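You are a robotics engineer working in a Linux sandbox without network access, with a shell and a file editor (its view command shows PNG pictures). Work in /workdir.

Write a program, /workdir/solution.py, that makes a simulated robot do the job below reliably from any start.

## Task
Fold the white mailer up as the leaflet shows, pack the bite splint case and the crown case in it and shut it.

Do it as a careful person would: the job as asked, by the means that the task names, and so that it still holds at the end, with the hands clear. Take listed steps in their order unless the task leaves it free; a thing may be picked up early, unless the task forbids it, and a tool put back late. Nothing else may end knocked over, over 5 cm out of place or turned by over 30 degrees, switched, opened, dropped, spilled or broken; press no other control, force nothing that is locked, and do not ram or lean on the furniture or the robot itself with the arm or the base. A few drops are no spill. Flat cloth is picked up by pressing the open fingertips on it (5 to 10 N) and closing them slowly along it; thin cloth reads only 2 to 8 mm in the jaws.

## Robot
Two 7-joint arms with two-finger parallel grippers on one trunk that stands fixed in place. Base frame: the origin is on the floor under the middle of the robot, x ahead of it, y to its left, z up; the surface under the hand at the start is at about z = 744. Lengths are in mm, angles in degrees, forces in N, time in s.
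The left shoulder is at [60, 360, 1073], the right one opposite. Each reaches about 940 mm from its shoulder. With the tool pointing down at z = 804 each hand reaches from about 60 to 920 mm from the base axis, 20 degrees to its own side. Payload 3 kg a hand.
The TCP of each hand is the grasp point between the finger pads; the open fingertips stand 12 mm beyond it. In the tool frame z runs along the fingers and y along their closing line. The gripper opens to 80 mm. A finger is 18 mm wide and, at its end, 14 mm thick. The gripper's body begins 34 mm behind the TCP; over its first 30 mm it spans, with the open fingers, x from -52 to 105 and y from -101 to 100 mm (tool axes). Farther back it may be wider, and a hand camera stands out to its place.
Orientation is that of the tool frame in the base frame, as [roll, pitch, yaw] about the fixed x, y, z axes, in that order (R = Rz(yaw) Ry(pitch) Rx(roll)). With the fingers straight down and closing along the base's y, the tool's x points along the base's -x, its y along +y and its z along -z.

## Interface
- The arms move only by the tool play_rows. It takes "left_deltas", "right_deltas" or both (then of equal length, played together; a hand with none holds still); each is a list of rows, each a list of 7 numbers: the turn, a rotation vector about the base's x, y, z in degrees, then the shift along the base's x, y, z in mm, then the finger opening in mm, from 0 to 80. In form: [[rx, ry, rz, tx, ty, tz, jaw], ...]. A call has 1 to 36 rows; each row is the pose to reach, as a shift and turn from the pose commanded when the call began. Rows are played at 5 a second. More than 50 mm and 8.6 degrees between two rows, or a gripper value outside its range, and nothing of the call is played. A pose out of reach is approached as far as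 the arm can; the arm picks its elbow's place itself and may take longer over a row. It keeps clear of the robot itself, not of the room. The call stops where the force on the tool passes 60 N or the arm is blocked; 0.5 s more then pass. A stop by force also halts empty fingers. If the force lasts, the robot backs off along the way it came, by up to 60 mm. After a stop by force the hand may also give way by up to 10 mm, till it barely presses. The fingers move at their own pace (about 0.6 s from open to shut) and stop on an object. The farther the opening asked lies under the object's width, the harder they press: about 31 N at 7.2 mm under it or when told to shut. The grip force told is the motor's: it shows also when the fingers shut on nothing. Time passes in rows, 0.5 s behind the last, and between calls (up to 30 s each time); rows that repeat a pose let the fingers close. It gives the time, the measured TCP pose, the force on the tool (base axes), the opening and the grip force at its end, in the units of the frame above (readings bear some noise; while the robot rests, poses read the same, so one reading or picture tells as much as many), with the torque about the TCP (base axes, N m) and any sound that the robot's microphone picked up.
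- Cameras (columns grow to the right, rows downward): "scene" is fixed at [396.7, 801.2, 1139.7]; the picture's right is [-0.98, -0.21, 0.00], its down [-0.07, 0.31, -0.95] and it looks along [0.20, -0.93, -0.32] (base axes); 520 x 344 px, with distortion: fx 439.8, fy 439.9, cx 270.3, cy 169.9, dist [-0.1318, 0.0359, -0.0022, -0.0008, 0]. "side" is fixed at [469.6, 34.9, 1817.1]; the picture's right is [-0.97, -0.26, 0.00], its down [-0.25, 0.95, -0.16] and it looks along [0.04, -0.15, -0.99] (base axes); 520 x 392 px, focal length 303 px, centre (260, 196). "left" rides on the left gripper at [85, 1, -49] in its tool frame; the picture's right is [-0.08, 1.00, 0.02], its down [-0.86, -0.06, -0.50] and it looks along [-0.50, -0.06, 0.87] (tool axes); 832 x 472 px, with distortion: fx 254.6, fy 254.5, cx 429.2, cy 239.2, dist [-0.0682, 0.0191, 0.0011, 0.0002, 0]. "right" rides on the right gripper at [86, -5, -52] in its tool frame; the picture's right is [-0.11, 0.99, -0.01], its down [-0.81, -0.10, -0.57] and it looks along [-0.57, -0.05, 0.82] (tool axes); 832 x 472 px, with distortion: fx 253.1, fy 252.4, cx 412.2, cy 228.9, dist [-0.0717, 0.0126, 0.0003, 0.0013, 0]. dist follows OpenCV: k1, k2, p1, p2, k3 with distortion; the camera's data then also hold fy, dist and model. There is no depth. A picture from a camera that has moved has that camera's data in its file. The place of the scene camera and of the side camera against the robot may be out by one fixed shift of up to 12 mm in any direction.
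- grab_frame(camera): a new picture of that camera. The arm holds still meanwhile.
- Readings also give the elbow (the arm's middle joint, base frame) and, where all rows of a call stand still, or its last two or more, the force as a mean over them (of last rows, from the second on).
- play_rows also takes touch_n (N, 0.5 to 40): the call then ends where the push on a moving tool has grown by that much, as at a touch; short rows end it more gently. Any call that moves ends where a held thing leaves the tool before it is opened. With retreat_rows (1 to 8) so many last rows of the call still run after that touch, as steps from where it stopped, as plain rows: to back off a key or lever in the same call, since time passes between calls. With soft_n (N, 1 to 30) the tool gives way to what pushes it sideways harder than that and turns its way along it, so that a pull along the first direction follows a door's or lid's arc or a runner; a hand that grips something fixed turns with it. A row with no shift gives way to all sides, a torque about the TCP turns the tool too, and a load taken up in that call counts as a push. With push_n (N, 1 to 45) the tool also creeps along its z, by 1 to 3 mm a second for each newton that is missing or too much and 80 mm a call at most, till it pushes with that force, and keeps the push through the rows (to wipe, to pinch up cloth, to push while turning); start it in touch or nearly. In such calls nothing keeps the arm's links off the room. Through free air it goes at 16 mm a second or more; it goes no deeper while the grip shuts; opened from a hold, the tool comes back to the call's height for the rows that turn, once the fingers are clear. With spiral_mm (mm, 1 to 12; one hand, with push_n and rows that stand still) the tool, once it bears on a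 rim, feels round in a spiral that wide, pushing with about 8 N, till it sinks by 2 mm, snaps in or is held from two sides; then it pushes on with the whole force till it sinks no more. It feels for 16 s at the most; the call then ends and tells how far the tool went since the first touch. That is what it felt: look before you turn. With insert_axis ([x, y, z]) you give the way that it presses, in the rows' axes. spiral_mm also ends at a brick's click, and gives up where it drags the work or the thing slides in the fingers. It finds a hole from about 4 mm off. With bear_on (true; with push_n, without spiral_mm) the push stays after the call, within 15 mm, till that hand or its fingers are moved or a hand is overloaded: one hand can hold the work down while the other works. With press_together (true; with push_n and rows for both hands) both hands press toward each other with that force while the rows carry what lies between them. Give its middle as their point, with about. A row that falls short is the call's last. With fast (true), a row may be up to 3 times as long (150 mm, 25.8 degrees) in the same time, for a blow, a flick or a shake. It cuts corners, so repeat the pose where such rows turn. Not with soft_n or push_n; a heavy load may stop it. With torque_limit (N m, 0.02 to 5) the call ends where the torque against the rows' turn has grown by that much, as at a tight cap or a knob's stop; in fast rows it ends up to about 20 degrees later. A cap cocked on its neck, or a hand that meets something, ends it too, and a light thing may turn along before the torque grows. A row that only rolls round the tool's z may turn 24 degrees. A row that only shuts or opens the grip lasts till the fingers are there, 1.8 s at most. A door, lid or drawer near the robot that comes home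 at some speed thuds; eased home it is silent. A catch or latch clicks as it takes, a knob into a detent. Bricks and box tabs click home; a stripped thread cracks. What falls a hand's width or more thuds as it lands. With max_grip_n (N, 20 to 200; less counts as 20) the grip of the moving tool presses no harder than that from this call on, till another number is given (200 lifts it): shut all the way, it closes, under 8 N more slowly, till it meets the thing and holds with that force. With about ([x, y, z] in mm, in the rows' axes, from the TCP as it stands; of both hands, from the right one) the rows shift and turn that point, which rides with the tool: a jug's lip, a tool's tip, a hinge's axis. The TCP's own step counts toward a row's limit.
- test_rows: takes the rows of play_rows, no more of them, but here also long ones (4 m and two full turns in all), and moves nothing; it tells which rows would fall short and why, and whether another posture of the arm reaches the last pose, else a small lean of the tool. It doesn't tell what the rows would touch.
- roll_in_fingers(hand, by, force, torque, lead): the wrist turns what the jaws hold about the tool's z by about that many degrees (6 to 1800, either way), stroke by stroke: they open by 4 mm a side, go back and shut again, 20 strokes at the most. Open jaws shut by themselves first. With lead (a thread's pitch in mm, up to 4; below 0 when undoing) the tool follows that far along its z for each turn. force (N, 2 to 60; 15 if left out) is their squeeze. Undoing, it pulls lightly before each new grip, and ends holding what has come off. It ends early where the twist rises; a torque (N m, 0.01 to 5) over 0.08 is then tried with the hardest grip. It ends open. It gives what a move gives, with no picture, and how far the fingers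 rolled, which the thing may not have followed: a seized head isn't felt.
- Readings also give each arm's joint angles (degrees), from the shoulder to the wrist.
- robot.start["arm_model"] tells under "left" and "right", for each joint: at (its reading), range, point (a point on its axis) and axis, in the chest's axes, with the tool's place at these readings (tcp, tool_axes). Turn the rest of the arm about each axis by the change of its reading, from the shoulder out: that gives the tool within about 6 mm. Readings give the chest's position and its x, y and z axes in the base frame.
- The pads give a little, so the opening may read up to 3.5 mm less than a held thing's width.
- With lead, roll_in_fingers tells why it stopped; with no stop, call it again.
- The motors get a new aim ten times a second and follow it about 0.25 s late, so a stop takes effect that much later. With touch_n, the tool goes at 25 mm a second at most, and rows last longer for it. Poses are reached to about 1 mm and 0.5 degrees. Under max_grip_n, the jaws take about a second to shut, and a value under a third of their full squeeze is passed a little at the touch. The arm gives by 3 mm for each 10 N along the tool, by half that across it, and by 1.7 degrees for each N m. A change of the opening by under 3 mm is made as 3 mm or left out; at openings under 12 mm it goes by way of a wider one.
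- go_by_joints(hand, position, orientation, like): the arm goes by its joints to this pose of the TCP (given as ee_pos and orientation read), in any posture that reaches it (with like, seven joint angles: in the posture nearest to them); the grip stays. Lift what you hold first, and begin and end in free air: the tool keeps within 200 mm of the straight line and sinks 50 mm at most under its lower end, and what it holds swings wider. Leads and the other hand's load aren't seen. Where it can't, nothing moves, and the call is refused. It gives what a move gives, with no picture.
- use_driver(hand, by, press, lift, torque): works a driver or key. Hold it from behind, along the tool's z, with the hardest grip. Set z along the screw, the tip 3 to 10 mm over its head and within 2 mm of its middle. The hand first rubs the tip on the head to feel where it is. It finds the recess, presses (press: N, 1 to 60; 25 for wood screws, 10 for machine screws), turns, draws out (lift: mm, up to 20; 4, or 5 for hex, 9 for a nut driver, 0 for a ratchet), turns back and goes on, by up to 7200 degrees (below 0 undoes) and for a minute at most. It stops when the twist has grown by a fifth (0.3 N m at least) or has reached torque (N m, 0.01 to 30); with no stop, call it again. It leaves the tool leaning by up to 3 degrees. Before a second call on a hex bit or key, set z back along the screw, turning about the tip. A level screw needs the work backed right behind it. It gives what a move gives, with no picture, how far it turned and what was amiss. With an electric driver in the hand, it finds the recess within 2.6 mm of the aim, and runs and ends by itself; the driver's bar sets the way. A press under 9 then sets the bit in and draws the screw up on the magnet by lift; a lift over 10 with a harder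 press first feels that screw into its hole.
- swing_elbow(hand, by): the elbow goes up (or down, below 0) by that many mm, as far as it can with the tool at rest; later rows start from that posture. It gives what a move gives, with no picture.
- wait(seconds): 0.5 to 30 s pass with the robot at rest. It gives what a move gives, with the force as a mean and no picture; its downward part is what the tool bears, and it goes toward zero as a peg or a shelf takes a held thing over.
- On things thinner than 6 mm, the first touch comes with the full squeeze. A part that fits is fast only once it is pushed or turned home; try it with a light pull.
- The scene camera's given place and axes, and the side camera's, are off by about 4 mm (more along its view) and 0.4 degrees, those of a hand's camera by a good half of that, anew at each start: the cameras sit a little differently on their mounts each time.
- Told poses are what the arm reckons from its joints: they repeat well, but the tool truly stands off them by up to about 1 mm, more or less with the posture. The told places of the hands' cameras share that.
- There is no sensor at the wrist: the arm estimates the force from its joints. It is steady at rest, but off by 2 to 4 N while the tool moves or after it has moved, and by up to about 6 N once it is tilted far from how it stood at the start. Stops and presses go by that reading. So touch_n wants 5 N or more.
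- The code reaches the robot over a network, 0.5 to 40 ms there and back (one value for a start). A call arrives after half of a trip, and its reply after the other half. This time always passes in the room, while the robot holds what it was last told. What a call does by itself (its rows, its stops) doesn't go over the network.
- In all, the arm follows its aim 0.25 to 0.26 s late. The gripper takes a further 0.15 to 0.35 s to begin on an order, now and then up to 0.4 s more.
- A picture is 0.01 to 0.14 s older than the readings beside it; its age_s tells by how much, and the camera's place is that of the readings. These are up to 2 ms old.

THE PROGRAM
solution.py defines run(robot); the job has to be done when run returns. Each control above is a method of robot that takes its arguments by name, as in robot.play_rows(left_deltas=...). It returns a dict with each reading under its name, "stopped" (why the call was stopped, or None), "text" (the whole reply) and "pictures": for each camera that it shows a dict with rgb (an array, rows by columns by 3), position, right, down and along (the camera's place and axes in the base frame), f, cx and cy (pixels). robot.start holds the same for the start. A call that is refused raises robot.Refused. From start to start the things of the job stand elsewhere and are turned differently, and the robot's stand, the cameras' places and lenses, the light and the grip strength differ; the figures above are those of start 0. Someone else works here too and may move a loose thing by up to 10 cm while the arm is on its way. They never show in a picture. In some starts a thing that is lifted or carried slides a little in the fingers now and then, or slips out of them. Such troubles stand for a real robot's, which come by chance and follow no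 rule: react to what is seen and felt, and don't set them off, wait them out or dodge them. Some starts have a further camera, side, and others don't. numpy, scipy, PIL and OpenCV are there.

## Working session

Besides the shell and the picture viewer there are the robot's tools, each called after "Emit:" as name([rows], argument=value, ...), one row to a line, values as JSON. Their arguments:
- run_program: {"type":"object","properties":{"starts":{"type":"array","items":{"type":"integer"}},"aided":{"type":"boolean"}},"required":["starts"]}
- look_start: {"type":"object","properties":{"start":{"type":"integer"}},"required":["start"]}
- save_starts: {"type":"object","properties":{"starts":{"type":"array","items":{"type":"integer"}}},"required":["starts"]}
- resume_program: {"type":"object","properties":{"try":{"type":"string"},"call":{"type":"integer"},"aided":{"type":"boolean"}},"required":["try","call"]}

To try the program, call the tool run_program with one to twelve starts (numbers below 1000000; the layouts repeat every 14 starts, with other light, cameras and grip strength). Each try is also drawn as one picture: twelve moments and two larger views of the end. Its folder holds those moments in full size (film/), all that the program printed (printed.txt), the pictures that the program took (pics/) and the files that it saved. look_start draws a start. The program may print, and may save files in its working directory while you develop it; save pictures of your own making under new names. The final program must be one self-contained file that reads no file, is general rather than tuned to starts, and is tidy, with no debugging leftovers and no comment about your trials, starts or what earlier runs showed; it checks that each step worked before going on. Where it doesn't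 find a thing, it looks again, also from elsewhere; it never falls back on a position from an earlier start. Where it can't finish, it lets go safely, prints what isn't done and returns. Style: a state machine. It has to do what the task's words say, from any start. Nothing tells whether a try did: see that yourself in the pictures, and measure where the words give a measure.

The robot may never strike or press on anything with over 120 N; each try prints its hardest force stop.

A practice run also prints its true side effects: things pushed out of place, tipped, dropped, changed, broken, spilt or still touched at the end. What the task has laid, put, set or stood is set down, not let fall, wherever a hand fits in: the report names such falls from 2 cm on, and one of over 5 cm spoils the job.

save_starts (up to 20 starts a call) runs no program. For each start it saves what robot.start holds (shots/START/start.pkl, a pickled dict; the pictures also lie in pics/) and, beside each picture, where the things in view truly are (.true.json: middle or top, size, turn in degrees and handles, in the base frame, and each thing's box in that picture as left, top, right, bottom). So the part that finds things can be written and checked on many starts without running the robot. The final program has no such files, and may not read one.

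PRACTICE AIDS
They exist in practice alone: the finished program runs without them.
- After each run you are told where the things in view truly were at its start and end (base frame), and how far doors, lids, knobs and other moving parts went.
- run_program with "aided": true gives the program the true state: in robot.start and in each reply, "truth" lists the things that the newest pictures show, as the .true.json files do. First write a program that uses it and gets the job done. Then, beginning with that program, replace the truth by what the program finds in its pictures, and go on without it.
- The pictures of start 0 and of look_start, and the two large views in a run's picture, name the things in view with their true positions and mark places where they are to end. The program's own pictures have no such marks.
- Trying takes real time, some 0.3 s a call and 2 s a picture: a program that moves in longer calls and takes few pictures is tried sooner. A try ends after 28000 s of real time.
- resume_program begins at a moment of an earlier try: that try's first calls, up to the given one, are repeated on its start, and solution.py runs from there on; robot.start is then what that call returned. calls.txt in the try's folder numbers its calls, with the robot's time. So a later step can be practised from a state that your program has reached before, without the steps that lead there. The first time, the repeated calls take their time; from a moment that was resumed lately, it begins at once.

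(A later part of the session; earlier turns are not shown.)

View /workdir/v/leaf.png

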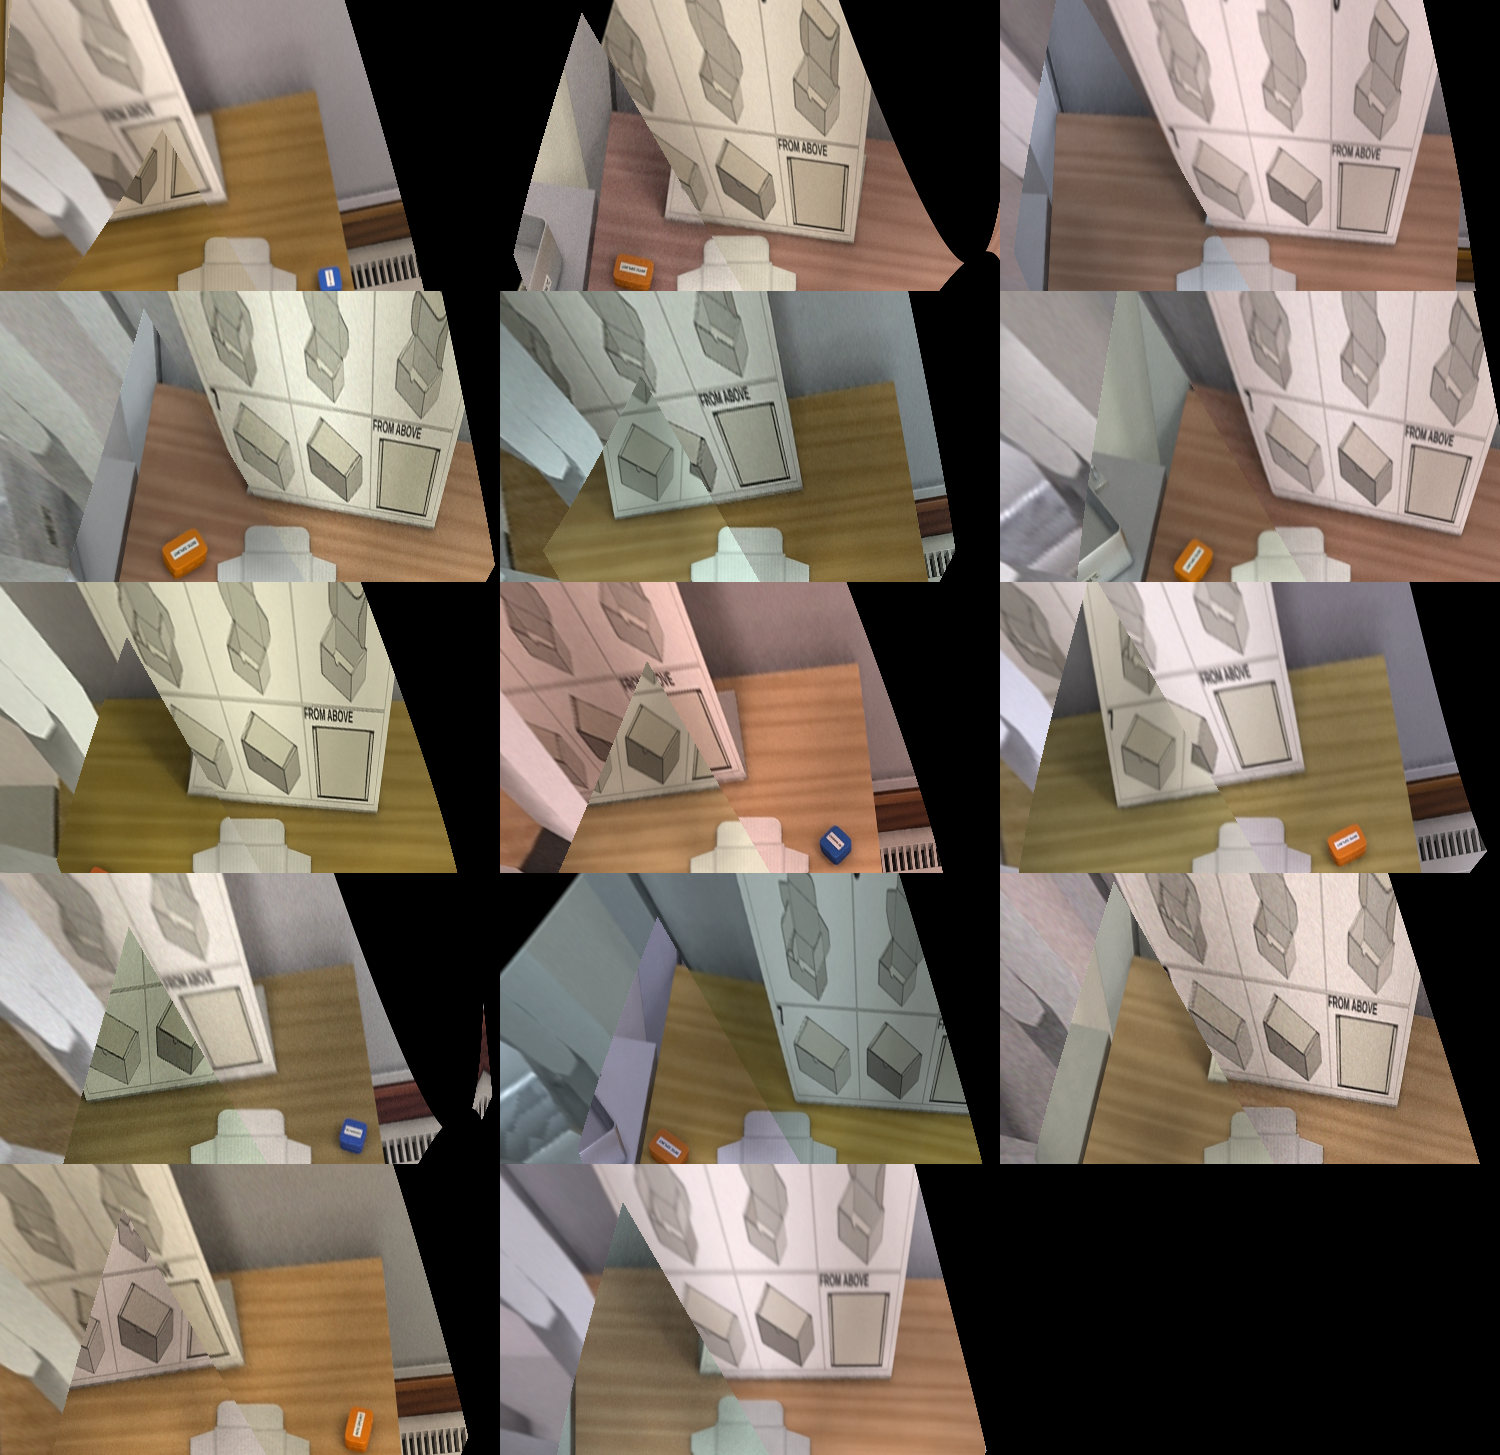

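```bash
cd /workdir && ./mk final && grep -c "truth\|pickle\|open(" solution.py; cp solution.py old/final_v1.py
```

```text
0
```

Emit:
run_program(starts=[100,101,102,103,104,105,106,107,108,109])

```text
start 100: the program ran to its end; ended at 1116 s after 527 calls; force stops 1, the hardest at 81 N; side effects: none; picture: runs/084_start100/film.png
truly, at the start (base frame, mm): white mailer middle [590.0, -103.0, 739.0], turned -119.0 degrees; bite splint case middle [600.0, -359.0, 747.0], turned 145.0 degrees; white mailer inside top [594.0, -105.0, 740.0], turned -119.0 degrees; crown case middle [640.0, 294.0, 746.0], turned 180.0 degrees; white mailer right inner wall middle [497.0, -268.0, 739.0], turned to 0.0 degrees (shut 90.0, open 0.0); white mailer right wall top middle [514.0, -238.0, 739.0], turned to 0.0 degrees (shut 90.0, open 0.0); white mailer right outer wall middle [531.0, -207.0, 739.0], turned to -0.0 degrees (shut 90.0, open 0.0); white mailer left inner wall middle [683.0, 62.0, 739.0], turned to 0.0 degrees (shut 90.0, open 0.0); white mailer right front ear middle [461.0, -156.0, 739.0], turned to -0.0 degrees (shut 90.0, open 0.0); white mailer right back ear middle [611.0, -241.0, 739.0], turned to 0.0 degrees (shut 90.0, open 0.0); white mailer left wall top middle [666.0, 32.0, 739.0], turned to 0.0 degrees (shut 90.0, open 0.0); white mailer left front ear middle [569.0, 35.0, 739.0], turned to -0.0 degrees (shut 90.0, open 0.0); white mailer left outer wall middle [649.0, 2.0, 739.0], turned to -0.0 degrees (shut 90.0, open 0.0); white mailer right lid wing middle [693.0, -276.0, 739.0], turned to 0.0 degrees (shut 90.0, open 0.0); white mailer front wall middle [514.0, -60.0, 739.0], turned to 0.0 degrees (shut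 90.0, open 0.0); white mailer back wall middle [667.0, -146.0, 739.0], turned to -0.0 degrees (shut 90.0, open 0.0)
truly, at the end (base frame, mm): white mailer middle [558.0, 4.0, 739.0], turned -92.0 degrees; bite splint case middle [555.0, -33.0, 750.0], turned 178.0 degrees; white mailer inside top [562.0, 3.0, 740.0], turned -92.0 degrees; crown case middle [555.0, 28.0, 749.0], turned 178.0 degrees; white mailer left wall top middle [561.0, 89.0, 802.0], turned to 90.5 degrees (shut 90.0, open 0.0); white mailer right wall top middle [556.0, -82.0, 801.0], turned to 92.9 degrees (shut 90.0, open 0.0); white mailer right front ear middle [524.0, -81.0, 769.0], turned to 89.5 degrees (shut 90.0, open 0.0); white mailer left front ear middle [529.0, 90.0, 769.0], turned to 89.5 degrees (shut 90.0, open 0.0); white mailer right outer wall middle [555.0, -85.0, 770.0], turned to 89.6 degrees (shut 90.0, open 0.0); white mailer left outer wall middle [561.0, 92.0, 770.0], turned to 89.6 degrees (shut 90.0, open 0.0); white mailer right lid wing middle [557.0, -71.0, 776.0], turned to 95.4 degrees (shut 90.0, open 0.0); white mailer left lid wing middle [562.0, 79.0, 776.0], turned to 94.8 degrees (shut 90.0, open 0.0); white mailer left inner wall middle [561.0, 85.0, 771.0], turned to 88.8 degrees (shut 90.0, open 0.0); white mailer right inner wall middle [556.0, -78.0, 770.0], turned to 86.4 degrees (shut 90.0, open 0.0); white mailer left back ear middle [592.0, 88.0, 768.0], turned to 89.5 degrees (shut 90.0, open 0.0); white mailer right back ear middle [587.0, -82.0, 768.0], turned to 89.5 degrees (shut 90.0, open 0.0)
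truly, parts that move: white mailer right inner wall turns from 90 (shut) to 0 (open) degrees: 0 at the start, 0 to 137.7 on the way, 86.4 at the end; white mailer right wall top turns from 90 (shut) to 0 (open) degrees: 0 at the start, -0.4 to 94 on the way, 92.9 at the end; white mailer right outer wall turns from 90 (shut) to 0 (open) degrees: -0 at the start, -1.4 to 90.5 on the way, 89.6 at the end; white mailer left inner wall turns from 90 (shut) to 0 (open) degrees: 0 at the start, 0 to 137.6 on the way, 88.8 at the end; white mailer right front ear turns from 90 (shut) to 0 (open) degrees: -0 at the start, -0 to 158.1 on the way, 89.5 at the end; white mailer right back ear turns from 90 (shut) to 0 (open) degrees: 0 at the start, 0 to 158.5 on the way, 89.5 at the end; white mailer left wall top turns from 90 (shut) to 0 (open) degrees: 0 at the start, 0 to 91.9 on the way, 90.5 at the end; white mailer left front ear turns from 90 (shut) to 0 (open) degrees: -0 at the start, -0 to 158.4 on the way, 89.5 at the end
pack: the case has slipped out of the fingers
Done: the mailer is folded, holds both cases and is shut.

start 101: the program ran to its end; ended at 1048 s after 474 calls; force stops 0; side effects: none; picture: runs/084_start101/film.png
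truly, at the start (base frame, mm): white mailer middle [579.0, 277.0, 737.0], turned -147.0 degrees; bite splint case middle [619.0, 537.0, 745.0], turned -104.0 degrees; white mailer inside top [581.0, 274.0, 738.0], turned -147.0 degrees; crown case middle [827.0, -56.0, 744.0], turned -171.0 degrees; white mailer tuck flap middle [718.0, 61.0, 737.0], turned to -0.0 degrees (shut 90.0, open 0.0); white mailer right lid wing middle [589.0, 76.0, 737.0], turned to 0.0 degrees (shut 90.0, open 0.0); white mailer lid middle [673.0, 130.0, 737.0], turned to -0.0 degrees (shut 90.0, open 0.0); white mailer right back ear middle [533.0, 145.0, 737.0], turned to 0.0 degrees (shut 90.0, open 0.0); white mailer back wall middle [626.0, 203.0, 737.0], turned to -0.0 degrees (shut 90.0, open 0.0); white mailer left lid wing middle [757.0, 184.0, 737.0], turned to 0.0 degrees (shut 90.0, open 0.0); steriliser box middle [518.0, 888.0, 768.0], turned 1.0 degrees; white mailer left back ear middle [718.0, 264.0, 737.0], turned to 0.0 degrees (shut 90.0, open 0.0); white mailer right outer wall middle [478.0, 212.0, 737.0], turned to -0.0 degrees (shut 90.0, open 0.0); white mailer right wall top middle [448.0, 193.0, 737.0], turned to -0.0 degrees (shut 90.0, open 0.0); white mailer right inner wall middle [419.0, 175.0, 737.0], turned to -0.0 degrees (shut 90.0, open 0.0)
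truly, at the end (base frame, mm): white mailer middle [563.0, 30.0, 737.0], turned -87.0 degrees; bite splint case middle [563.0, 64.0, 748.0], turned -178.0 degrees; white mailer inside top [567.0, 30.0, 738.0], turned -87.0 degrees; crown case middle [562.0, 2.0, 747.0], turned -177.0 degrees; white mailer right wall top middle [567.0, -56.0, 800.0], turned to 87.2 degrees (shut 90.0, open 0.0); white mailer left wall top middle [559.0, 115.0, 800.0], turned to 87.8 degrees (shut 90.0, open 0.0); white mailer left front ear middle [528.0, 113.0, 767.0], turned to 89.5 degrees (shut 90.0, open 0.0); white mailer right front ear middle [535.0, -57.0, 767.0], turned to 89.5 degrees (shut 90.0, open 0.0); white mailer right outer wall middle [567.0, -59.0, 768.0], turned to 89.6 degrees (shut 90.0, open 0.0); white mailer left outer wall middle [559.0, 118.0, 768.0], turned to 89.6 degrees (shut 90.0, open 0.0); white mailer left lid wing middle [561.0, 105.0, 774.0], turned to 95.0 degrees (shut 90.0, open 0.0); white mailer right lid wing middle [568.0, -45.0, 774.0], turned to 95.5 degrees (shut 90.0, open 0.0); white mailer right inner wall middle [567.0, -52.0, 769.0], turned to 92.2 degrees (shut 90.0, open 0.0); white mailer left inner wall middle [560.0, 111.0, 769.0], turned to 91.5 degrees (shut 90.0, open 0.0); white mailer right back ear middle [598.0, -54.0, 766.0], turned to 89.6 degrees (shut 90.0, open 0.0); white mailer left back ear middle [590.0, 116.0, 766.0], turned to 89.5 degrees (shut 90.0, open 0.0)
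truly, parts that move: white mailer tuck flap turns from 90 (shut) to 0 (open) degrees: -0 at the start, -0.2 to 113.4 on the way, 88.1 at the end; white mailer right lid wing turns from 90 (shut) to 0 (open) degrees: 0 at the start, 0 to 161 on the way, 95.5 at the end; white mailer lid turns from 90 (shut) to 0 (open) degrees: -0 at the start, -2.5 to 91.5 on the way, 91.5 at the end; white mailer right back ear turns from 90 (shut) to 0 (open) degrees: 0 at the start, 0 to 160.2 on the way, 89.6 at the end; white mailer back wall turns from 90 (shut) to 0 (open) degrees: -0 at the start, -0 to 91.2 on the way, 90.9 at the end; white mailer left lid wing turns from 90 (shut) to 0 (open) degrees: 0 at the start, 0 to 160.3 on the way, 95 at the end; white mailer left back ear turns from 90 (shut) to 0 (open) degrees: 0 at the start, 0 to 160.3 on the way, 89.5 at the end; white mailer right outer wall turns from 90 (shut) to 0 (open) degrees: -0 at the start, -0 to 90.5 on the way, 89.6 at the end
Done: the mailer is folded, holds both cases and is shut.

start 102: the program ran to its end; ended at 1053 s after 476 calls; force stops 0; side effects: none; picture: runs/084_start102/film.png
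truly, at the start (base frame, mm): white mailer middle [570.0, -102.0, 732.0], turned -109.0 degrees; bite splint case middle [614.0, 276.0, 741.0], turned 77.0 degrees; white mailer inside top [573.0, -103.0, 734.0], turned -109.0 degrees; crown case middle [672.0, -383.0, 740.0], turned 116.0 degrees; white mailer left inner wall middle [632.0, 76.0, 732.0], turned to 0.0 degrees (shut 90.0, open 0.0); white mailer left wall top middle [621.0, 44.0, 732.0], turned to 0.0 degrees (shut 90.0, open 0.0); white mailer left outer wall middle [609.0, 11.0, 732.0], turned to -0.0 degrees (shut 90.0, open 0.0); white mailer left front ear middle [524.0, 30.0, 732.0], turned to -0.0 degrees (shut 90.0, open 0.0); white mailer right inner wall middle [507.0, -280.0, 732.0], turned to 0.0 degrees (shut 90.0, open 0.0); white mailer right wall top middle [518.0, -248.0, 732.0], turned to 0.0 degrees (shut 90.0, open 0.0); white mailer right outer wall middle [530.0, -215.0, 732.0], turned to -0.0 degrees (shut 90.0, open 0.0); white mailer right front ear middle [451.0, -177.0, 732.0], turned to -0.0 degrees (shut 90.0, open 0.0); white mailer left back ear middle [688.0, -27.0, 732.0], turned to 0.0 degrees (shut 90.0, open 0.0); white mailer right back ear middle [615.0, -234.0, 732.0], turned to 0.0 degrees (shut 90.0, open 0.0); white mailer front wall middle [487.0, -73.0, 732.0], turned to 0.0 degrees (shut 90.0, open 0.0); white mailer left lid wing middle [768.0, -65.0, 732.0], turned to 0.0 degrees (shut 90.0, open 0.0)
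truly, at the end (base frame, mm): white mailer middle [560.0, 29.0, 732.0], turned -88.0 degrees; white mailer inside top [564.0, 29.0, 734.0], turned -88.0 degrees; crown case middle [559.0, 6.0, 743.0], turned 92.0 degrees; white mailer left wall top middle [557.0, 114.0, 796.0], turned to 87.6 degrees (shut 90.0, open 0.0); white mailer right wall top middle [564.0, -56.0, 795.0], turned to 92.2 degrees (shut 90.0, open 0.0); white mailer right front ear middle [532.0, -57.0, 763.0], turned to 89.7 degrees (shut 90.0, open 0.0); white mailer left front ear middle [525.0, 113.0, 763.0], turned to 89.5 degrees (shut 90.0, open 0.0); white mailer right outer wall middle [564.0, -59.0, 764.0], turned to 89.6 degrees (shut 90.0, open 0.0); white mailer left outer wall middle [557.0, 118.0, 764.0], turned to 89.6 degrees (shut 90.0, open 0.0); white mailer right lid wing middle [564.0, -46.0, 770.0], turned to 94.5 degrees (shut 90.0, open 0.0); white mailer left lid wing middle [559.0, 104.0, 770.0], turned to 94.9 degrees (shut 90.0, open 0.0); white mailer left inner wall middle [557.0, 110.0, 765.0], turned to 91.8 degrees (shut 90.0, open 0.0); white mailer right inner wall middle [564.0, -52.0, 764.0], turned to 87.2 degrees (shut 90.0, open 0.0); white mailer right back ear middle [595.0, -55.0, 762.0], turned to 89.9 degrees (shut 90.0, open 0.0); white mailer left back ear middle [588.0, 115.0, 762.0], turned to 89.5 degrees (shut 90.0, open 0.0); white mailer lid middle [561.0, 29.0, 793.0], turned to 91.4 degrees (shut 90.0, open 0.0)
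truly, parts that move: white mailer left inner wall turns from 90 (shut) to 0 (open) degrees: 0 at the start, 0 to 135.8 on the way, 91.8 at the end; white mailer left wall top turns from 90 (shut) to 0 (open) degrees: 0 at the start, 0 to 89.8 on the way, 87.6 at the end; white mailer left outer wall turns from 90 (shut) to 0 (open) degrees: -0 at the start, -0.2 to 90.5 on the way, 89.6 at the end; white mailer left front ear turns from 90 (shut) to 0 (open) degrees: -0 at the start, -0 to 159.2 on the way, 89.5 at the end; white mailer right inner wall turns from 90 (shut) to 0 (open) degrees: 0 at the start, 0 to 135.1 on the way, 87.2 at the end; white mailer right wall top turns from 90 (shut) to 0 (open) degrees: 0 at the start, -0.4 to 93.3 on the way, 92.2 at the end; white mailer right outer wall turns from 90 (shut) to 0 (open) degrees: -0 at the start, -0 to 90.5 on the way, 89.6 at the end; white mailer right front ear turns from 90 (shut) to 0 (open) degrees: -0 at the start, -0 to 158.4 on the way, 89.7 at the end
Done: the mailer is folded, holds both cases and is shut.

start 103: the program ran to its end; ended at 1026 s after 462 calls; force stops 0; side effects: none; picture: runs/084_start103/film.png
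truly, at the start (base frame, mm): white mailer middle [614.0, 45.0, 750.0], turned -156.0 degrees; bite splint case middle [566.0, -358.0, 759.0], turned 80.0 degrees; white mailer inside top [616.0, 41.0, 752.0], turned -156.0 degrees; crown case middle [642.0, 339.0, 758.0], turned -21.0 degrees; white mailer front wall middle [578.0, 125.0, 750.0], turned to 0.0 degrees (shut 90.0, open 0.0); white mailer left front ear middle [679.0, 169.0, 750.0], turned to -0.0 degrees (shut 90.0, open 0.0); white mailer right lid wing middle [594.0, -156.0, 750.0], turned to 0.0 degrees (shut 90.0, open 0.0); white mailer right front ear middle [478.0, 79.0, 750.0], turned to -0.0 degrees (shut 90.0, open 0.0); white mailer right back ear middle [549.0, -79.0, 750.0], turned to 0.0 degrees (shut 90.0, open 0.0); white mailer lid middle [685.0, -114.0, 750.0], turned to -0.0 degrees (shut 90.0, open 0.0); white mailer left outer wall middle [723.0, 94.0, 750.0], turned to -0.0 degrees (shut 90.0, open 0.0); white mailer tuck flap middle [719.0, -189.0, 750.0], turned to -0.0 degrees (shut 90.0, open 0.0); white mailer left wall top middle [755.0, 109.0, 750.0], turned to 0.0 degrees (shut 90.0, open 0.0); white mailer right wall top middle [473.0, -18.0, 750.0], turned to -0.0 degrees (shut 90.0, open 0.0); white mailer right inner wall middle [441.0, -33.0, 750.0], turned to -0.0 degrees (shut 90.0, open 0.0); white mailer right outer wall middle [504.0, -4.0, 750.0], turned to -0.0 degrees (shut 90.0, open 0.0)
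truly, at the end (base frame, mm): white mailer middle [565.0, 64.0, 750.0], turned -89.0 degrees; bite splint case middle [564.0, 27.0, 762.0], turned 1.0 degrees; white mailer inside top [569.0, 64.0, 752.0], turned -89.0 degrees; crown case middle [561.0, 90.0, 761.0], turned 1.0 degrees; white mailer left wall top middle [564.0, 149.0, 813.0], turned to 89.8 degrees (shut 90.0, open 0.0); white mailer right wall top middle [566.0, -22.0, 813.0], turned to 92.2 degrees (shut 90.0, open 0.0); white mailer left front ear middle [532.0, 148.0, 781.0], turned to 89.5 degrees (shut 90.0, open 0.0); white mailer right front ear middle [534.0, -22.0, 781.0], turned to 89.5 degrees (shut 90.0, open 0.0); white mailer left outer wall middle [564.0, 152.0, 782.0], turned to 89.6 degrees (shut 90.0, open 0.0); white mailer left lid wing middle [565.0, 139.0, 788.0], turned to 95.0 degrees (shut 90.0, open 0.0); white mailer right outer wall middle [566.0, -25.0, 782.0], turned to 89.6 degrees (shut 90.0, open 0.0); white mailer right lid wing middle [567.0, -12.0, 788.0], turned to 94.6 degrees (shut 90.0, open 0.0); white mailer left inner wall middle [564.0, 145.0, 782.0], turned to 89.5 degrees (shut 90.0, open 0.0); white mailer right inner wall middle [566.0, -18.0, 782.0], turned to 87.2 degrees (shut 90.0, open 0.0); white mailer left back ear middle [595.0, 149.0, 780.0], turned to 89.5 degrees (shut 90.0, open 0.0); white mailer right back ear middle [597.0, -21.0, 780.0], turned to 89.5 degrees (shut 90.0, open 0.0)
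truly, parts that move: white mailer front wall turns from 90 (shut) to 0 (open) degrees: 0 at the start, -0.1 to 92.4 on the way, 89.4 at the end; white mailer left front ear turns from 90 (shut) to 0 (open) degrees: -0 at the start, -0 to 160 on the way, 89.5 at the end; white mailer right lid wing turns from 90 (shut) to 0 (open) degrees: 0 at the start, 0 to 159.2 on the way, 94.6 at the end; white mailer right front ear turns from 90 (shut) to 0 (open) degrees: -0 at the start, -0 to 157.6 on the way, 89.5 at the end; white mailer right back ear turns from 90 (shut) to 0 (open) degrees: 0 at the start, 0 to 160.1 on the way, 89.5 at the end; white mailer lid turns from 90 (shut) to 0 (open) degrees: -0 at the start, -1.9 to 91.5 on the way, 91.4 at the end; white mailer left outer wall turns from 90 (shut) to 0 (open) degrees: -0 at the start, -0 to 90.5 on the way, 89.6 at the end; white mailer tuck flap turns from 90 (shut) to 0 (open) degrees: -0 at the start, -0 to 113.4 on the way, 88.2 at the end
Done: the mailer is folded, holds both cases and is shut.

start 104: the program ran to its end; ended at 1032 s after 470 calls; force stops 0; side effects: none; picture: runs/084_start104/film.png
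truly, at the start (base frame, mm): white mailer middle [555.0, -98.0, 736.0], turned -128.0 degrees; bite splint case middle [805.0, 145.0, 745.0], turned 122.0 degrees; white mailer inside top [559.0, -101.0, 738.0], turned -128.0 degrees; crown case middle [419.0, -453.0, 744.0], turned -146.0 degrees; white mailer left inner wall middle [672.0, 51.0, 736.0], turned to 0.0 degrees (shut 90.0, open 0.0); white mailer left wall top middle [651.0, 24.0, 736.0], turned to 0.0 degrees (shut 90.0, open 0.0); white mailer left front ear middle [555.0, 42.0, 736.0], turned to -0.0 degrees (shut 90.0, open 0.0); white mailer left outer wall middle [630.0, -4.0, 736.0], turned to -0.0 degrees (shut 90.0, open 0.0); white mailer right back ear middle [556.0, -238.0, 736.0], turned to 0.0 degrees (shut 90.0, open 0.0); white mailer right inner wall middle [439.0, -247.0, 736.0], turned to 0.0 degrees (shut 90.0, open 0.0); white mailer right wall top middle [460.0, -220.0, 736.0], turned to 0.0 degrees (shut 90.0, open 0.0); white mailer right outer wall middle [481.0, -192.0, 736.0], turned to -0.0 degrees (shut 90.0, open 0.0); white mailer right lid wing middle [631.0, -285.0, 736.0], turned to 0.0 degrees (shut 90.0, open 0.0); white mailer left back ear middle [692.0, -65.0, 736.0], turned to 0.0 degrees (shut 90.0, open 0.0); white mailer front wall middle [487.0, -44.0, 736.0], turned to 0.0 degrees (shut 90.0, open 0.0); white mailer right front ear middle [419.0, -131.0, 736.0], turned to -0.0 degrees (shut 90.0, open 0.0)
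truly, at the end (base frame, mm): white mailer middle [561.0, -60.0, 736.0], turned -90.0 degrees; bite splint case middle [559.0, -32.0, 748.0], turned -180.0 degrees; white mailer inside top [565.0, -60.0, 738.0], turned -90.0 degrees; white mailer right wall top middle [561.0, -145.0, 799.0], turned to 88.3 degrees (shut 90.0, open 0.0); white mailer left wall top middle [562.0, 25.0, 799.0], turned to 88.6 degrees (shut 90.0, open 0.0); white mailer right front ear middle [529.0, -145.0, 766.0], turned to 90.0 degrees (shut 90.0, open 0.0); white mailer left front ear middle [530.0, 25.0, 766.0], turned to 89.5 degrees (shut 90.0, open 0.0); white mailer right outer wall middle [561.0, -149.0, 768.0], turned to 89.6 degrees (shut 90.0, open 0.0); white mailer left outer wall middle [562.0, 28.0, 768.0], turned to 89.6 degrees (shut 90.0, open 0.0); white mailer right lid wing middle [562.0, -135.0, 774.0], turned to 95.6 degrees (shut 90.0, open 0.0); white mailer left lid wing middle [563.0, 15.0, 774.0], turned to 95.3 degrees (shut 90.0, open 0.0); white mailer right inner wall middle [561.0, -142.0, 768.0], turned to 91.0 degrees (shut 90.0, open 0.0); white mailer left inner wall middle [562.0, 21.0, 768.0], turned to 90.8 degrees (shut 90.0, open 0.0); white mailer right back ear middle [592.0, -145.0, 766.0], turned to 90.1 degrees (shut 90.0, open 0.0); white mailer left back ear middle [593.0, 25.0, 766.0], turned to 89.5 degrees (shut 90.0, open 0.0); white mailer lid middle [562.0, -60.0, 797.0], turned to 91.5 degrees (shut 90.0, open 0.0)
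truly, parts that move: white mailer left inner wall turns from 90 (shut) to 0 (open) degrees: 0 at the start, 0 to 137.2 on the way, 90.8 at the end; white mailer left wall top turns from 90 (shut) to 0 (open) degrees: 0 at the start, -0.4 to 90.4 on the way, 88.6 at the end; white mailer left front ear turns from 90 (shut) to 0 (open) degrees: -0 at the start, -0 to 157.6 on the way, 89.5 at the end; white mailer left outer wall turns from 90 (shut) to 0 (open) degrees: -0 at the start, -1.7 to 90.5 on the way, 89.6 at the end; white mailer right back ear turns from 90 (shut) to 0 (open) degrees: 0 at the start, 0 to 157.7 on the way, 90.1 at the end; white mailer right inner wall turns from 90 (shut) to 0 (open) degrees: 0 at the start, 0 to 129 on the way, 91 at the end; white mailer right wall top turns from 90 (shut) to 0 (open) degrees: 0 at the start, 0 to 90.3 on the way, 88.3 at the end; white mailer right outer wall turns from 90 (shut) to 0 (open) degrees: -0 at the start, -0 to 90.5 on the way, 89.6 at the end
Done: the mailer is folded, holds both cases and is shut.

start 105: the program ran to its end; ended at 1075 s after 494 calls; force stops 0; side effects: none; picture: runs/084_start105/film.png
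truly, at the start (base frame, mm): white mailer middle [638.0, 131.0, 732.0], turned -154.0 degrees; bite splint case middle [610.0, -256.0, 740.0], turned -21.0 degrees; white mailer inside top [640.0, 127.0, 733.0], turned -154.0 degrees; crown case middle [468.0, 307.0, 739.0], turned 71.0 degrees; white mailer right lid wing middle [626.0, -70.0, 732.0], turned to 0.0 degrees (shut 90.0, open 0.0); white mailer right back ear middle [578.0, 4.0, 732.0], turned to 0.0 degrees (shut 90.0, open 0.0); white mailer front wall middle [599.0, 209.0, 732.0], turned to 0.0 degrees (shut 90.0, open 0.0); white mailer left front ear middle [698.0, 257.0, 732.0], turned to -0.0 degrees (shut 90.0, open 0.0); white mailer tuck flap middle [752.0, -100.0, 732.0], turned to -0.0 degrees (shut 90.0, open 0.0); white mailer lid middle [715.0, -25.0, 732.0], turned to -0.0 degrees (shut 90.0, open 0.0); white mailer right inner wall middle [468.0, 47.0, 732.0], turned to 0.0 degrees (shut 90.0, open 0.0); white mailer right wall top middle [499.0, 62.0, 732.0], turned to -0.0 degrees (shut 90.0, open 0.0); white mailer right front ear middle [501.0, 160.0, 732.0], turned to -0.0 degrees (shut 90.0, open 0.0); white mailer right outer wall middle [530.0, 78.0, 732.0], turned to -0.0 degrees (shut 90.0, open 0.0); white mailer back wall middle [677.0, 52.0, 732.0], turned to -0.0 degrees (shut 90.0, open 0.0); white mailer left outer wall middle [745.0, 184.0, 732.0], turned to -0.0 degrees (shut 90.0, open 0.0)
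truly, at the end (base frame, mm): white mailer middle [558.0, -3.0, 732.0], turned -89.0 degrees; bite splint case middle [555.0, -40.0, 743.0], turned 1.0 degrees; crown case middle [555.0, 23.0, 742.0], turned 91.0 degrees; white mailer right wall top middle [560.0, -88.0, 795.0], turned to 92.7 degrees (shut 90.0, open 0.0); white mailer left wall top middle [556.0, 82.0, 795.0], turned to 90.0 degrees (shut 90.0, open 0.0); white mailer right front ear middle [528.0, -88.0, 762.0], turned to 89.5 degrees (shut 90.0, open 0.0); white mailer left front ear middle [525.0, 82.0, 762.0], turned to 89.5 degrees (shut 90.0, open 0.0); white mailer right outer wall middle [560.0, -91.0, 764.0], turned to 89.6 degrees (shut 90.0, open 0.0); white mailer right lid wing middle [561.0, -78.0, 769.0], turned to 94.2 degrees (shut 90.0, open 0.0); white mailer left outer wall middle [556.0, 86.0, 764.0], turned to 89.6 degrees (shut 90.0, open 0.0); white mailer left lid wing middle [558.0, 73.0, 769.0], turned to 94.2 degrees (shut 90.0, open 0.0); white mailer right inner wall middle [560.0, -84.0, 764.0], turned to 86.7 degrees (shut 90.0, open 0.0); white mailer left inner wall middle [557.0, 79.0, 764.0], turned to 89.4 degrees (shut 90.0, open 0.0); white mailer right back ear middle [591.0, -87.0, 762.0], turned to 89.5 degrees (shut 90.0, open 0.0); white mailer left back ear middle [587.0, 83.0, 762.0], turned to 89.5 degrees (shut 90.0, open 0.0); white mailer lid middle [559.0, -3.0, 792.0], turned to 91.5 degrees (shut 90.0, open 0.0)
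truly, parts that move: white mailer right lid wing turns from 90 (shut) to 0 (open) degrees: 0 at the start, 0 to 158.7 on the way, 94.2 at the end; white mailer right back ear turns from 90 (shut) to 0 (open) degrees: 0 at the start, 0 to 158.6 on the way, 89.5 at the end; white mailer front wall turns from 90 (shut) to 0 (open) degrees: 0 at the start, 0 to 92.4 on the way, 89.4 at the end; white mailer left front ear turns from 90 (shut) to 0 (open) degrees: -0 at the start, -0 to 157.6 on the way, 89.5 at the end; white mailer tuck flap turns from 90 (shut) to 0 (open) degrees: -0 at the start, -0.1 to 114.9 on the way, 88.1 at the end; white mailer lid turns from 90 (shut) to 0 (open) degrees: -0 at the start, -1.5 to 91.5 on the way, 91.5 at the end; white mailer right inner wall turns from 90 (shut) to 0 (open) degrees: 0 at the start, 0 to 137.6 on the way, 86.7 at the end; white mailer right wall top turns from 90 (shut) to 0 (open) degrees: -0 at the start, -0.4 to 93.8 on the way, 92.7 at the end
Done: the mailer is folded, holds both cases and is shut.

start 106: the program ran to its end; ended at 1140 s after 529 calls; force stops 1, the hardest at 122 N; side effects: none; picture: runs/084_start106/film.png
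truly, at the start (base frame, mm): white mailer middle [643.0, -117.0, 741.0], turned 159.0 degrees; bite splint case middle [570.0, 128.0, 749.0], turned 145.0 degrees; white mailer inside top [642.0, -121.0, 742.0], turned 159.0 degrees; crown case middle [468.0, -472.0, 748.0], turned -74.0 degrees; white mailer right front ear middle [572.0, 3.0, 741.0], turned to -0.0 degrees (shut 90.0, open 0.0); white mailer front wall middle [675.0, -35.0, 741.0], turned to 0.0 degrees (shut 90.0, open 0.0); white mailer right lid wing middle [487.0, -244.0, 741.0], turned to 0.0 degrees (shut 90.0, open 0.0); white mailer tuck flap middle [551.0, -357.0, 741.0], turned to -0.0 degrees (shut 90.0, open 0.0); white mailer lid middle [581.0, -280.0, 741.0], turned to -0.0 degrees (shut 90.0, open 0.0); white mailer right back ear middle [510.0, -158.0, 741.0], turned to 0.0 degrees (shut 90.0, open 0.0); white mailer right outer wall middle [531.0, -74.0, 741.0], turned to -0.0 degrees (shut 90.0, open 0.0); white mailer right wall top middle [499.0, -61.0, 741.0], turned to -0.0 degrees (shut 90.0, open 0.0); white mailer right inner wall middle [467.0, -49.0, 741.0], turned to -0.0 degrees (shut 90.0, open 0.0); white mailer back wall middle [612.0, -199.0, 741.0], turned to -0.0 degrees (shut 90.0, open 0.0); white mailer left front ear middle [777.0, -76.0, 741.0], turned to -0.0 degrees (shut 90.0, open 0.0); white mailer left lid wing middle [674.0, -316.0, 741.0], turned to 0.0 degrees (shut 90.0, open 0.0)
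truly, at the end (base frame, mm): white mailer middle [554.0, -62.0, 741.0], turned -88.0 degrees; bite splint case middle [553.0, -28.0, 752.0], turned -178.0 degrees; white mailer inside top [558.0, -62.0, 742.0], turned -88.0 degrees; crown case middle [553.0, -87.0, 751.0], turned -88.0 degrees; white mailer left wall top middle [551.0, 23.0, 804.0], turned to 87.6 degrees (shut 90.0, open 0.0); white mailer right wall top middle [557.0, -147.0, 804.0], turned to 93.3 degrees (shut 90.0, open 0.0); white mailer left front ear middle [520.0, 22.0, 771.0], turned to 89.5 degrees (shut 90.0, open 0.0); white mailer right front ear middle [525.0, -148.0, 771.0], turned to 89.5 degrees (shut 90.0, open 0.0); white mailer left outer wall middle [551.0, 26.0, 773.0], turned to 89.6 degrees (shut 90.0, open 0.0); white mailer left lid wing middle [553.0, 13.0, 778.0], turned to 94.8 degrees (shut 90.0, open 0.0); white mailer right outer wall middle [557.0, -151.0, 773.0], turned to 89.6 degrees (shut 90.0, open 0.0); white mailer right lid wing middle [558.0, -138.0, 778.0], turned to 93.8 degrees (shut 90.0, open 0.0); white mailer left inner wall middle [552.0, 19.0, 773.0], turned to 91.8 degrees (shut 90.0, open 0.0); white mailer right inner wall middle [557.0, -144.0, 773.0], turned to 86.0 degrees (shut 90.0, open 0.0); white mailer left back ear middle [582.0, 24.0, 771.0], turned to 89.5 degrees (shut 90.0, open 0.0); white mailer lid middle [555.0, -62.0, 802.0], turned to 91.5 degrees (shut 90.0, open 0.0)
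truly, parts that move: white mailer right front ear turns from 90 (shut) to 0 (open) degrees: -0 at the start, -0 to 157 on the way, 89.5 at the end; white mailer front wall turns from 90 (shut) to 0 (open) degrees: 0 at the start, 0 to 92.4 on the way, 89.4 at the end; white mailer right lid wing turns from 90 (shut) to 0 (open) degrees: 0 at the start, 0 to 162.4 on the way, 93.8 at the end; white mailer tuck flap turns from 90 (shut) to 0 (open) degrees: -0 at the start, -0 to 114.4 on the way, 88.1 at the end; white mailer lid turns from 90 (shut) to 0 (open) degrees: -0 at the start, -2.4 to 91.5 on the way, 91.5 at the end; white mailer right back ear turns from 90 (shut) to 0 (open) degrees: 0 at the start, 0 to 156.6 on the way, 89.5 at the end; white mailer right outer wall turns from 90 (shut) to 0 (open) degrees: -0 at the start, -0 to 90.5 on the way, 89.6 at the end; white mailer right wall top turns from 90 (shut) to 0 (open) degrees: -0 at the start, -0 to 97.1 on the way, 93.3 at the end
Done: the mailer is folded, holds both cases and is shut.

start 107: the program ran to its end; ended at 1153 s after 545 calls; force stops 0; side effects: none; picture: runs/084_start107/film.png
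truly, at the start (base frame, mm): white mailer middle [625.0, 101.0, 736.0], turned -180.0 degrees; bite splint case middle [719.0, 318.0, 745.0], turned -120.0 degrees; white mailer inside top [625.0, 97.0, 738.0], turned -180.0 degrees; crown case middle [593.0, -334.0, 743.0], turned 151.0 degrees; white mailer right front ear middle [515.0, 187.0, 736.0], turned to -0.0 degrees (shut 90.0, open 0.0); white mailer front wall middle [625.0, 188.0, 736.0], turned to 0.0 degrees (shut 90.0, open 0.0); white mailer right outer wall middle [505.0, 100.0, 736.0], turned to -0.0 degrees (shut 90.0, open 0.0); white mailer right wall top middle [470.0, 100.0, 736.0], turned to -0.0 degrees (shut 90.0, open 0.0); white mailer right inner wall middle [436.0, 100.0, 736.0], turned to -0.0 degrees (shut 90.0, open 0.0); white mailer tuck flap middle [625.0, -157.0, 736.0], turned to -0.0 degrees (shut 90.0, open 0.0); white mailer left front ear middle [735.0, 187.0, 736.0], turned to -0.0 degrees (shut 90.0, open 0.0); white mailer right lid wing middle [524.0, -74.0, 736.0], turned to 0.0 degrees (shut 90.0, open 0.0); white mailer lid middle [625.0, -74.0, 736.0], turned to -0.0 degrees (shut 90.0, open 0.0); white mailer right back ear middle [515.0, 14.0, 736.0], turned to 0.0 degrees (shut 90.0, open 0.0); white mailer left outer wall middle [745.0, 101.0, 736.0], turned to -0.0 degrees (shut 90.0, open 0.0); white mailer back wall middle [625.0, 12.0, 736.0], turned to -0.0 degrees (shut 90.0, open 0.0)
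truly, at the end (base frame, mm): white mailer middle [560.0, 0.0, 736.0], turned -87.0 degrees; bite splint case middle [557.0, 35.0, 748.0], turned -177.0 degrees; white mailer inside top [564.0, 0.0, 738.0], turned -87.0 degrees; crown case middle [558.0, -25.0, 746.0], turned -177.0 degrees; white mailer right wall top middle [564.0, -86.0, 799.0], turned to 92.1 degrees (shut 90.0, open 0.0); white mailer left wall top middle [556.0, 85.0, 799.0], turned to 89.0 degrees (shut 90.0, open 0.0); white mailer right front ear middle [532.0, -87.0, 767.0], turned to 89.5 degrees (shut 90.0, open 0.0); white mailer left front ear middle [524.0, 83.0, 767.0], turned to 89.5 degrees (shut 90.0, open 0.0); white mailer right outer wall middle [564.0, -89.0, 768.0], turned to 89.6 degrees (shut 90.0, open 0.0); white mailer left outer wall middle [556.0, 88.0, 768.0], turned to 89.6 degrees (shut 90.0, open 0.0); white mailer right lid wing middle [565.0, -75.0, 774.0], turned to 95.8 degrees (shut 90.0, open 0.0); white mailer left lid wing middle [557.0, 74.0, 774.0], turned to 95.8 degrees (shut 90.0, open 0.0); white mailer right inner wall middle [564.0, -82.0, 768.0], turned to 87.2 degrees (shut 90.0, open 0.0); white mailer left inner wall middle [556.0, 81.0, 768.0], turned to 90.3 degrees (shut 90.0, open 0.0); white mailer right back ear middle [595.0, -84.0, 766.0], turned to 89.5 degrees (shut 90.0, open 0.0); white mailer left back ear middle [587.0, 86.0, 766.0], turned to 89.5 degrees (shut 90.0, open 0.0)
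truly, parts that move: white mailer right front ear turns from 90 (shut) to 0 (open) degrees: -0 at the start, -0 to 158.4 on the way, 89.5 at the end; white mailer front wall turns from 90 (shut) to 0 (open) degrees: 0 at the start, 0 to 92.4 on the way, 89.5 at the end; white mailer right outer wall turns from 90 (shut) to 0 (open) degrees: -0 at the start, -1.2 to 90.5 on the way, 89.6 at the end; white mailer right wall top turns from 90 (shut) to 0 (open) degrees: -0 at the start, -0.4 to 93.2 on the way, 92.1 at the end; white mailer right inner wall turns from 90 (shut) to 0 (open) degrees: -0 at the start, -0 to 138.1 on the way, 87.2 at the end; white mailer tuck flap turns from 90 (shut) to 0 (open) degrees: -0 at the start, -0 to 114.1 on the way, 88.1 at the end; white mailer left front ear turns from 90 (shut) to 0 (open) degrees: -0 at the start, -0 to 156.6 on the way, 89.5 at the end; white mailer right lid wing turns from 90 (shut) to 0 (open) degrees: 0 at the start, -1.4 to 162.4 on the way, 95.8 at the end
pack: the case has slipped out of the fingers
pack: the case has slipped out of the fingers
Done: the mailer is folded, holds both cases and is shut.

start 108: the program ran to its end; ended at 1064 s after 480 calls; force stops 0; side effects: none; picture: runs/084_start108/film.png
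truly, at the start (base frame, mm): white mailer middle [600.0, 163.0, 750.0], turned -69.0 degrees; bite splint case middle [626.0, 500.0, 759.0], turned -177.0 degrees; white mailer inside top [604.0, 164.0, 751.0], turned -69.0 degrees; crown case middle [677.0, -132.0, 757.0], turned -135.0 degrees; white mailer right front ear middle [560.0, 29.0, 750.0], turned to -0.0 degrees (shut 90.0, open 0.0); white mailer left inner wall middle [531.0, 339.0, 750.0], turned to 0.0 degrees (shut 90.0, open 0.0); white mailer left wall top middle [544.0, 307.0, 750.0], turned to 0.0 degrees (shut 90.0, open 0.0); white mailer left outer wall middle [556.0, 275.0, 750.0], turned to -0.0 degrees (shut 90.0, open 0.0); white mailer left front ear middle [479.0, 234.0, 750.0], turned to -0.0 degrees (shut 90.0, open 0.0); white mailer right wall top middle [657.0, 19.0, 750.0], turned to 0.0 degrees (shut 90.0, open 0.0); white mailer right inner wall middle [669.0, -13.0, 750.0], turned to 0.0 degrees (shut 90.0, open 0.0); white mailer front wall middle [519.0, 131.0, 750.0], turned to 0.0 degrees (shut 90.0, open 0.0); white mailer right outer wall middle [644.0, 51.0, 750.0], turned to -0.0 degrees (shut 90.0, open 0.0); white mailer left back ear middle [641.0, 297.0, 750.0], turned to 0.0 degrees (shut 90.0, open 0.0); white mailer right back ear middle [721.0, 92.0, 750.0], turned to 0.0 degrees (shut 90.0, open 0.0); white mailer left lid wing middle [726.0, 320.0, 750.0], turned to 0.0 degrees (shut 90.0, open 0.0)
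truly, at the end (base frame, mm): white mailer middle [560.0, 0.0, 750.0], turned -92.0 degrees; bite splint case middle [556.0, 35.0, 762.0], turned 178.0 degrees; crown case middle [558.0, -24.0, 760.0], turned 178.0 degrees; white mailer left wall top middle [563.0, 85.0, 813.0], turned to 92.0 degrees (shut 90.0, open 0.0); white mailer right wall top middle [557.0, -85.0, 813.0], turned to 93.3 degrees (shut 90.0, open 0.0); white mailer left front ear middle [532.0, 86.0, 780.0], turned to 89.5 degrees (shut 90.0, open 0.0); white mailer right front ear middle [525.0, -84.0, 780.0], turned to 89.7 degrees (shut 90.0, open 0.0); white mailer left outer wall middle [563.0, 89.0, 781.0], turned to 89.6 degrees (shut 90.0, open 0.0); white mailer left lid wing middle [564.0, 75.0, 788.0], turned to 95.7 degrees (shut 90.0, open 0.0); white mailer right outer wall middle [557.0, -88.0, 781.0], turned to 89.6 degrees (shut 90.0, open 0.0); white mailer right lid wing middle [559.0, -75.0, 788.0], turned to 95.5 degrees (shut 90.0, open 0.0); white mailer left inner wall middle [563.0, 82.0, 781.0], turned to 87.3 degrees (shut 90.0, open 0.0); white mailer right inner wall middle [557.0, -81.0, 781.0], turned to 86.1 degrees (shut 90.0, open 0.0); white mailer left back ear middle [594.0, 84.0, 780.0], turned to 89.5 degrees (shut 90.0, open 0.0); white mailer right back ear middle [588.0, -86.0, 780.0], turned to 89.6 degrees (shut 90.0, open 0.0); white mailer lid middle [561.0, 0.0, 811.0], turned to 91.5 degrees (shut 90.0, open 0.0)
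truly, parts that move: white mailer right front ear turns from 90 (shut) to 0 (open) degrees: -0 at the start, -0 to 158.8 on the way, 89.7 at the end; white mailer left inner wall turns from 90 (shut) to 0 (open) degrees: 0 at the start, 0 to 135.3 on the way, 87.3 at the end; white mailer left wall top turns from 90 (shut) to 0 (open) degrees: 0 at the start, -0.4 to 93.3 on the way, 92 at the end; white mailer left outer wall turns from 90 (shut) to 0 (open) degrees: -0 at the start, -1.4 to 90.5 on the way, 89.6 at the end; white mailer left front ear turns from 90 (shut) to 0 (open) degrees: -0 at the start, -0 to 158.2 on the way, 89.5 at the end; white mailer right wall top turns from 90 (shut) to 0 (open) degrees: 0 at the start, 0 to 94.5 on the way, 93.3 at the end; white mailer right inner wall turns from 90 (shut) to 0 (open) degrees: 0 at the start, 0 to 137.4 on the way, 86.1 at the end; white mailer front wall turns from 90 (shut) to 0 (open) degrees: 0 at the start, -0.2 to 91.1 on the way, 89.9 at the end
Done: the mailer is folded, holds both cases and is shut.

start 109: the program ran to its end; ended at 1048 s after 480 calls; force stops 0; side effects: none; picture: runs/084_start109/film.png
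truly, at the start (base frame, mm): white mailer middle [614.0, 134.0, 736.0], turned -79.0 degrees; bite splint case middle [764.0, -119.0, 744.0], turned 118.0 degrees; white mailer inside top [618.0, 135.0, 737.0], turned -79.0 degrees; crown case middle [496.0, 419.0, 744.0], turned 100.0 degrees; white mailer left front ear middle [508.0, 225.0, 736.0], turned to -0.0 degrees (shut 90.0, open 0.0); white mailer left inner wall middle [578.0, 320.0, 736.0], turned to 0.0 degrees (shut 90.0, open 0.0); white mailer left wall top middle [585.0, 286.0, 736.0], turned to 0.0 degrees (shut 90.0, open 0.0); white mailer left outer wall middle [591.0, 252.0, 736.0], turned to -0.0 degrees (shut 90.0, open 0.0); white mailer left back ear middle [678.0, 258.0, 736.0], turned to 0.0 degrees (shut 90.0, open 0.0); white mailer front wall middle [528.0, 117.0, 736.0], turned to 0.0 degrees (shut 90.0, open 0.0); white mailer back wall middle [701.0, 151.0, 736.0], turned to -0.0 degrees (shut 90.0, open 0.0); white mailer right inner wall middle [650.0, -52.0, 736.0], turned to 0.0 degrees (shut 90.0, open 0.0); white mailer left lid wing middle [767.0, 266.0, 736.0], turned to 0.0 degrees (shut 90.0, open 0.0); white mailer right wall top middle [644.0, -18.0, 736.0], turned to 0.0 degrees (shut 90.0, open 0.0); white mailer right front ear middle [550.0, 9.0, 736.0], turned to -0.0 degrees (shut 90.0, open 0.0); white mailer right outer wall middle [637.0, 16.0, 736.0], turned to -0.0 degrees (shut 90.0, open 0.0)
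truly, at the end (base frame, mm): white mailer middle [565.0, -2.0, 736.0], turned -96.0 degrees; bite splint case middle [559.0, -36.0, 747.0], turned 175.0 degrees; white mailer inside top [569.0, -2.0, 737.0], turned -96.0 degrees; white mailer right wall top middle [556.0, -87.0, 799.0], turned to 92.7 degrees (shut 90.0, open 0.0); white mailer left wall top middle [573.0, 83.0, 799.0], turned to 92.8 degrees (shut 90.0, open 0.0); white mailer right front ear middle [524.0, -83.0, 766.0], turned to 89.5 degrees (shut 90.0, open 0.0); white mailer left front ear middle [542.0, 86.0, 766.0], turned to 89.5 degrees (shut 90.0, open 0.0); white mailer right lid wing middle [558.0, -77.0, 774.0], turned to 94.6 degrees (shut 90.0, open 0.0); white mailer right outer wall middle [555.0, -90.0, 768.0], turned to 89.6 degrees (shut 90.0, open 0.0); white mailer left outer wall middle [574.0, 86.0, 768.0], turned to 89.6 degrees (shut 90.0, open 0.0); white mailer left lid wing middle [574.0, 72.0, 774.0], turned to 95.8 degrees (shut 90.0, open 0.0); white mailer right inner wall middle [556.0, -83.0, 768.0], turned to 86.7 degrees (shut 90.0, open 0.0); white mailer left inner wall middle [573.0, 79.0, 768.0], turned to 86.6 degrees (shut 90.0, open 0.0); white mailer right back ear middle [587.0, -90.0, 766.0], turned to 89.5 degrees (shut 90.0, open 0.0); white mailer left back ear middle [604.0, 80.0, 766.0], turned to 89.5 degrees (shut 90.0, open 0.0); white mailer lid middle [566.0, -2.0, 797.0], turned to 91.5 degrees (shut 90.0, open 0.0)
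truly, parts that move: white mailer left front ear turns from 90 (shut) to 0 (open) degrees: -0 at the start, -0 to 158.3 on the way, 89.5 at the end; white mailer left inner wall turns from 90 (shut) to 0 (open) degrees: 0 at the start, 0 to 138.3 on the way, 86.6 at the end; white mailer left wall top turns from 90 (shut) to 0 (open) degrees: 0 at the start, -0.4 to 94.2 on the way, 92.8 at the end; white mailer left outer wall turns from 90 (shut) to 0 (open) degrees: -0 at the start, -1.8 to 90.5 on the way, 89.6 at the end; white mailer left back ear turns from 90 (shut) to 0 (open) degrees: 0 at the start, 0 to 159.5 on the way, 89.5 at the end; white mailer front wall turns from 90 (shut) to 0 (open) degrees: 0 at the start, -0.2 to 92 on the way, 89.4 at the end; white mailer back wall turns from 90 (shut) to 0 (open) degrees: -0 at the start, -0.1 to 91.2 on the way, 90.3 at the end; white mailer right inner wall turns from 90 (shut) to 0 (open) degrees: 0 at the start, 0 to 138.3 on the way, 86.7 at the end
Done: the mailer is folded, holds both cases and is shut.
```

```bash
cd /workdir && for s in 106 100; do echo == $s; grep -n -i "limit" runs/084_start$s/calls.txt | cut -c1-200; done; head -5 runs/084_start106/calls.txt; awk '{ $1="";$2="";$3=""; print }' runs/084_start106/calls.txt | sort | uniq -c | sort -rn | head; grep -h "passed its limit" runs/0[6-8]*/trace.txt | sed -E 's/.*NOTE [0-9]+ ([a-z_]+):([0-9]+).*at ([0-9]+) N.*/\3 \1/' | sort -rn | uniq | head -24 | tr '\n' ';'
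```

```text
== 106
== 100
1 1.8 s play_rows
2 1.8 s grab_frame
3 1.8 s grab_frame
4 3.8 s play_rows
5 3.8 s grab_frame
    368    play_rows
    100    grab_frame
     43    wait
     18    go_by_joints
112 run;94 slide;92 press_tabs_home;88 drag;79 press_tabs_home;79 drag;72 drag;69 slide;68 press_tabs_home;67 slide;65 press_tabs_home;64 press_tabs_home;63 press_tabs_home;60 slide;60 roll_over;60 press_tabs_home;60 crease_ear;arrange: stopped in row 3 (left hand): the force on the tool passed its limit at 72 N (the readings are from after the stop); the commanded pose is now the measured one;
```

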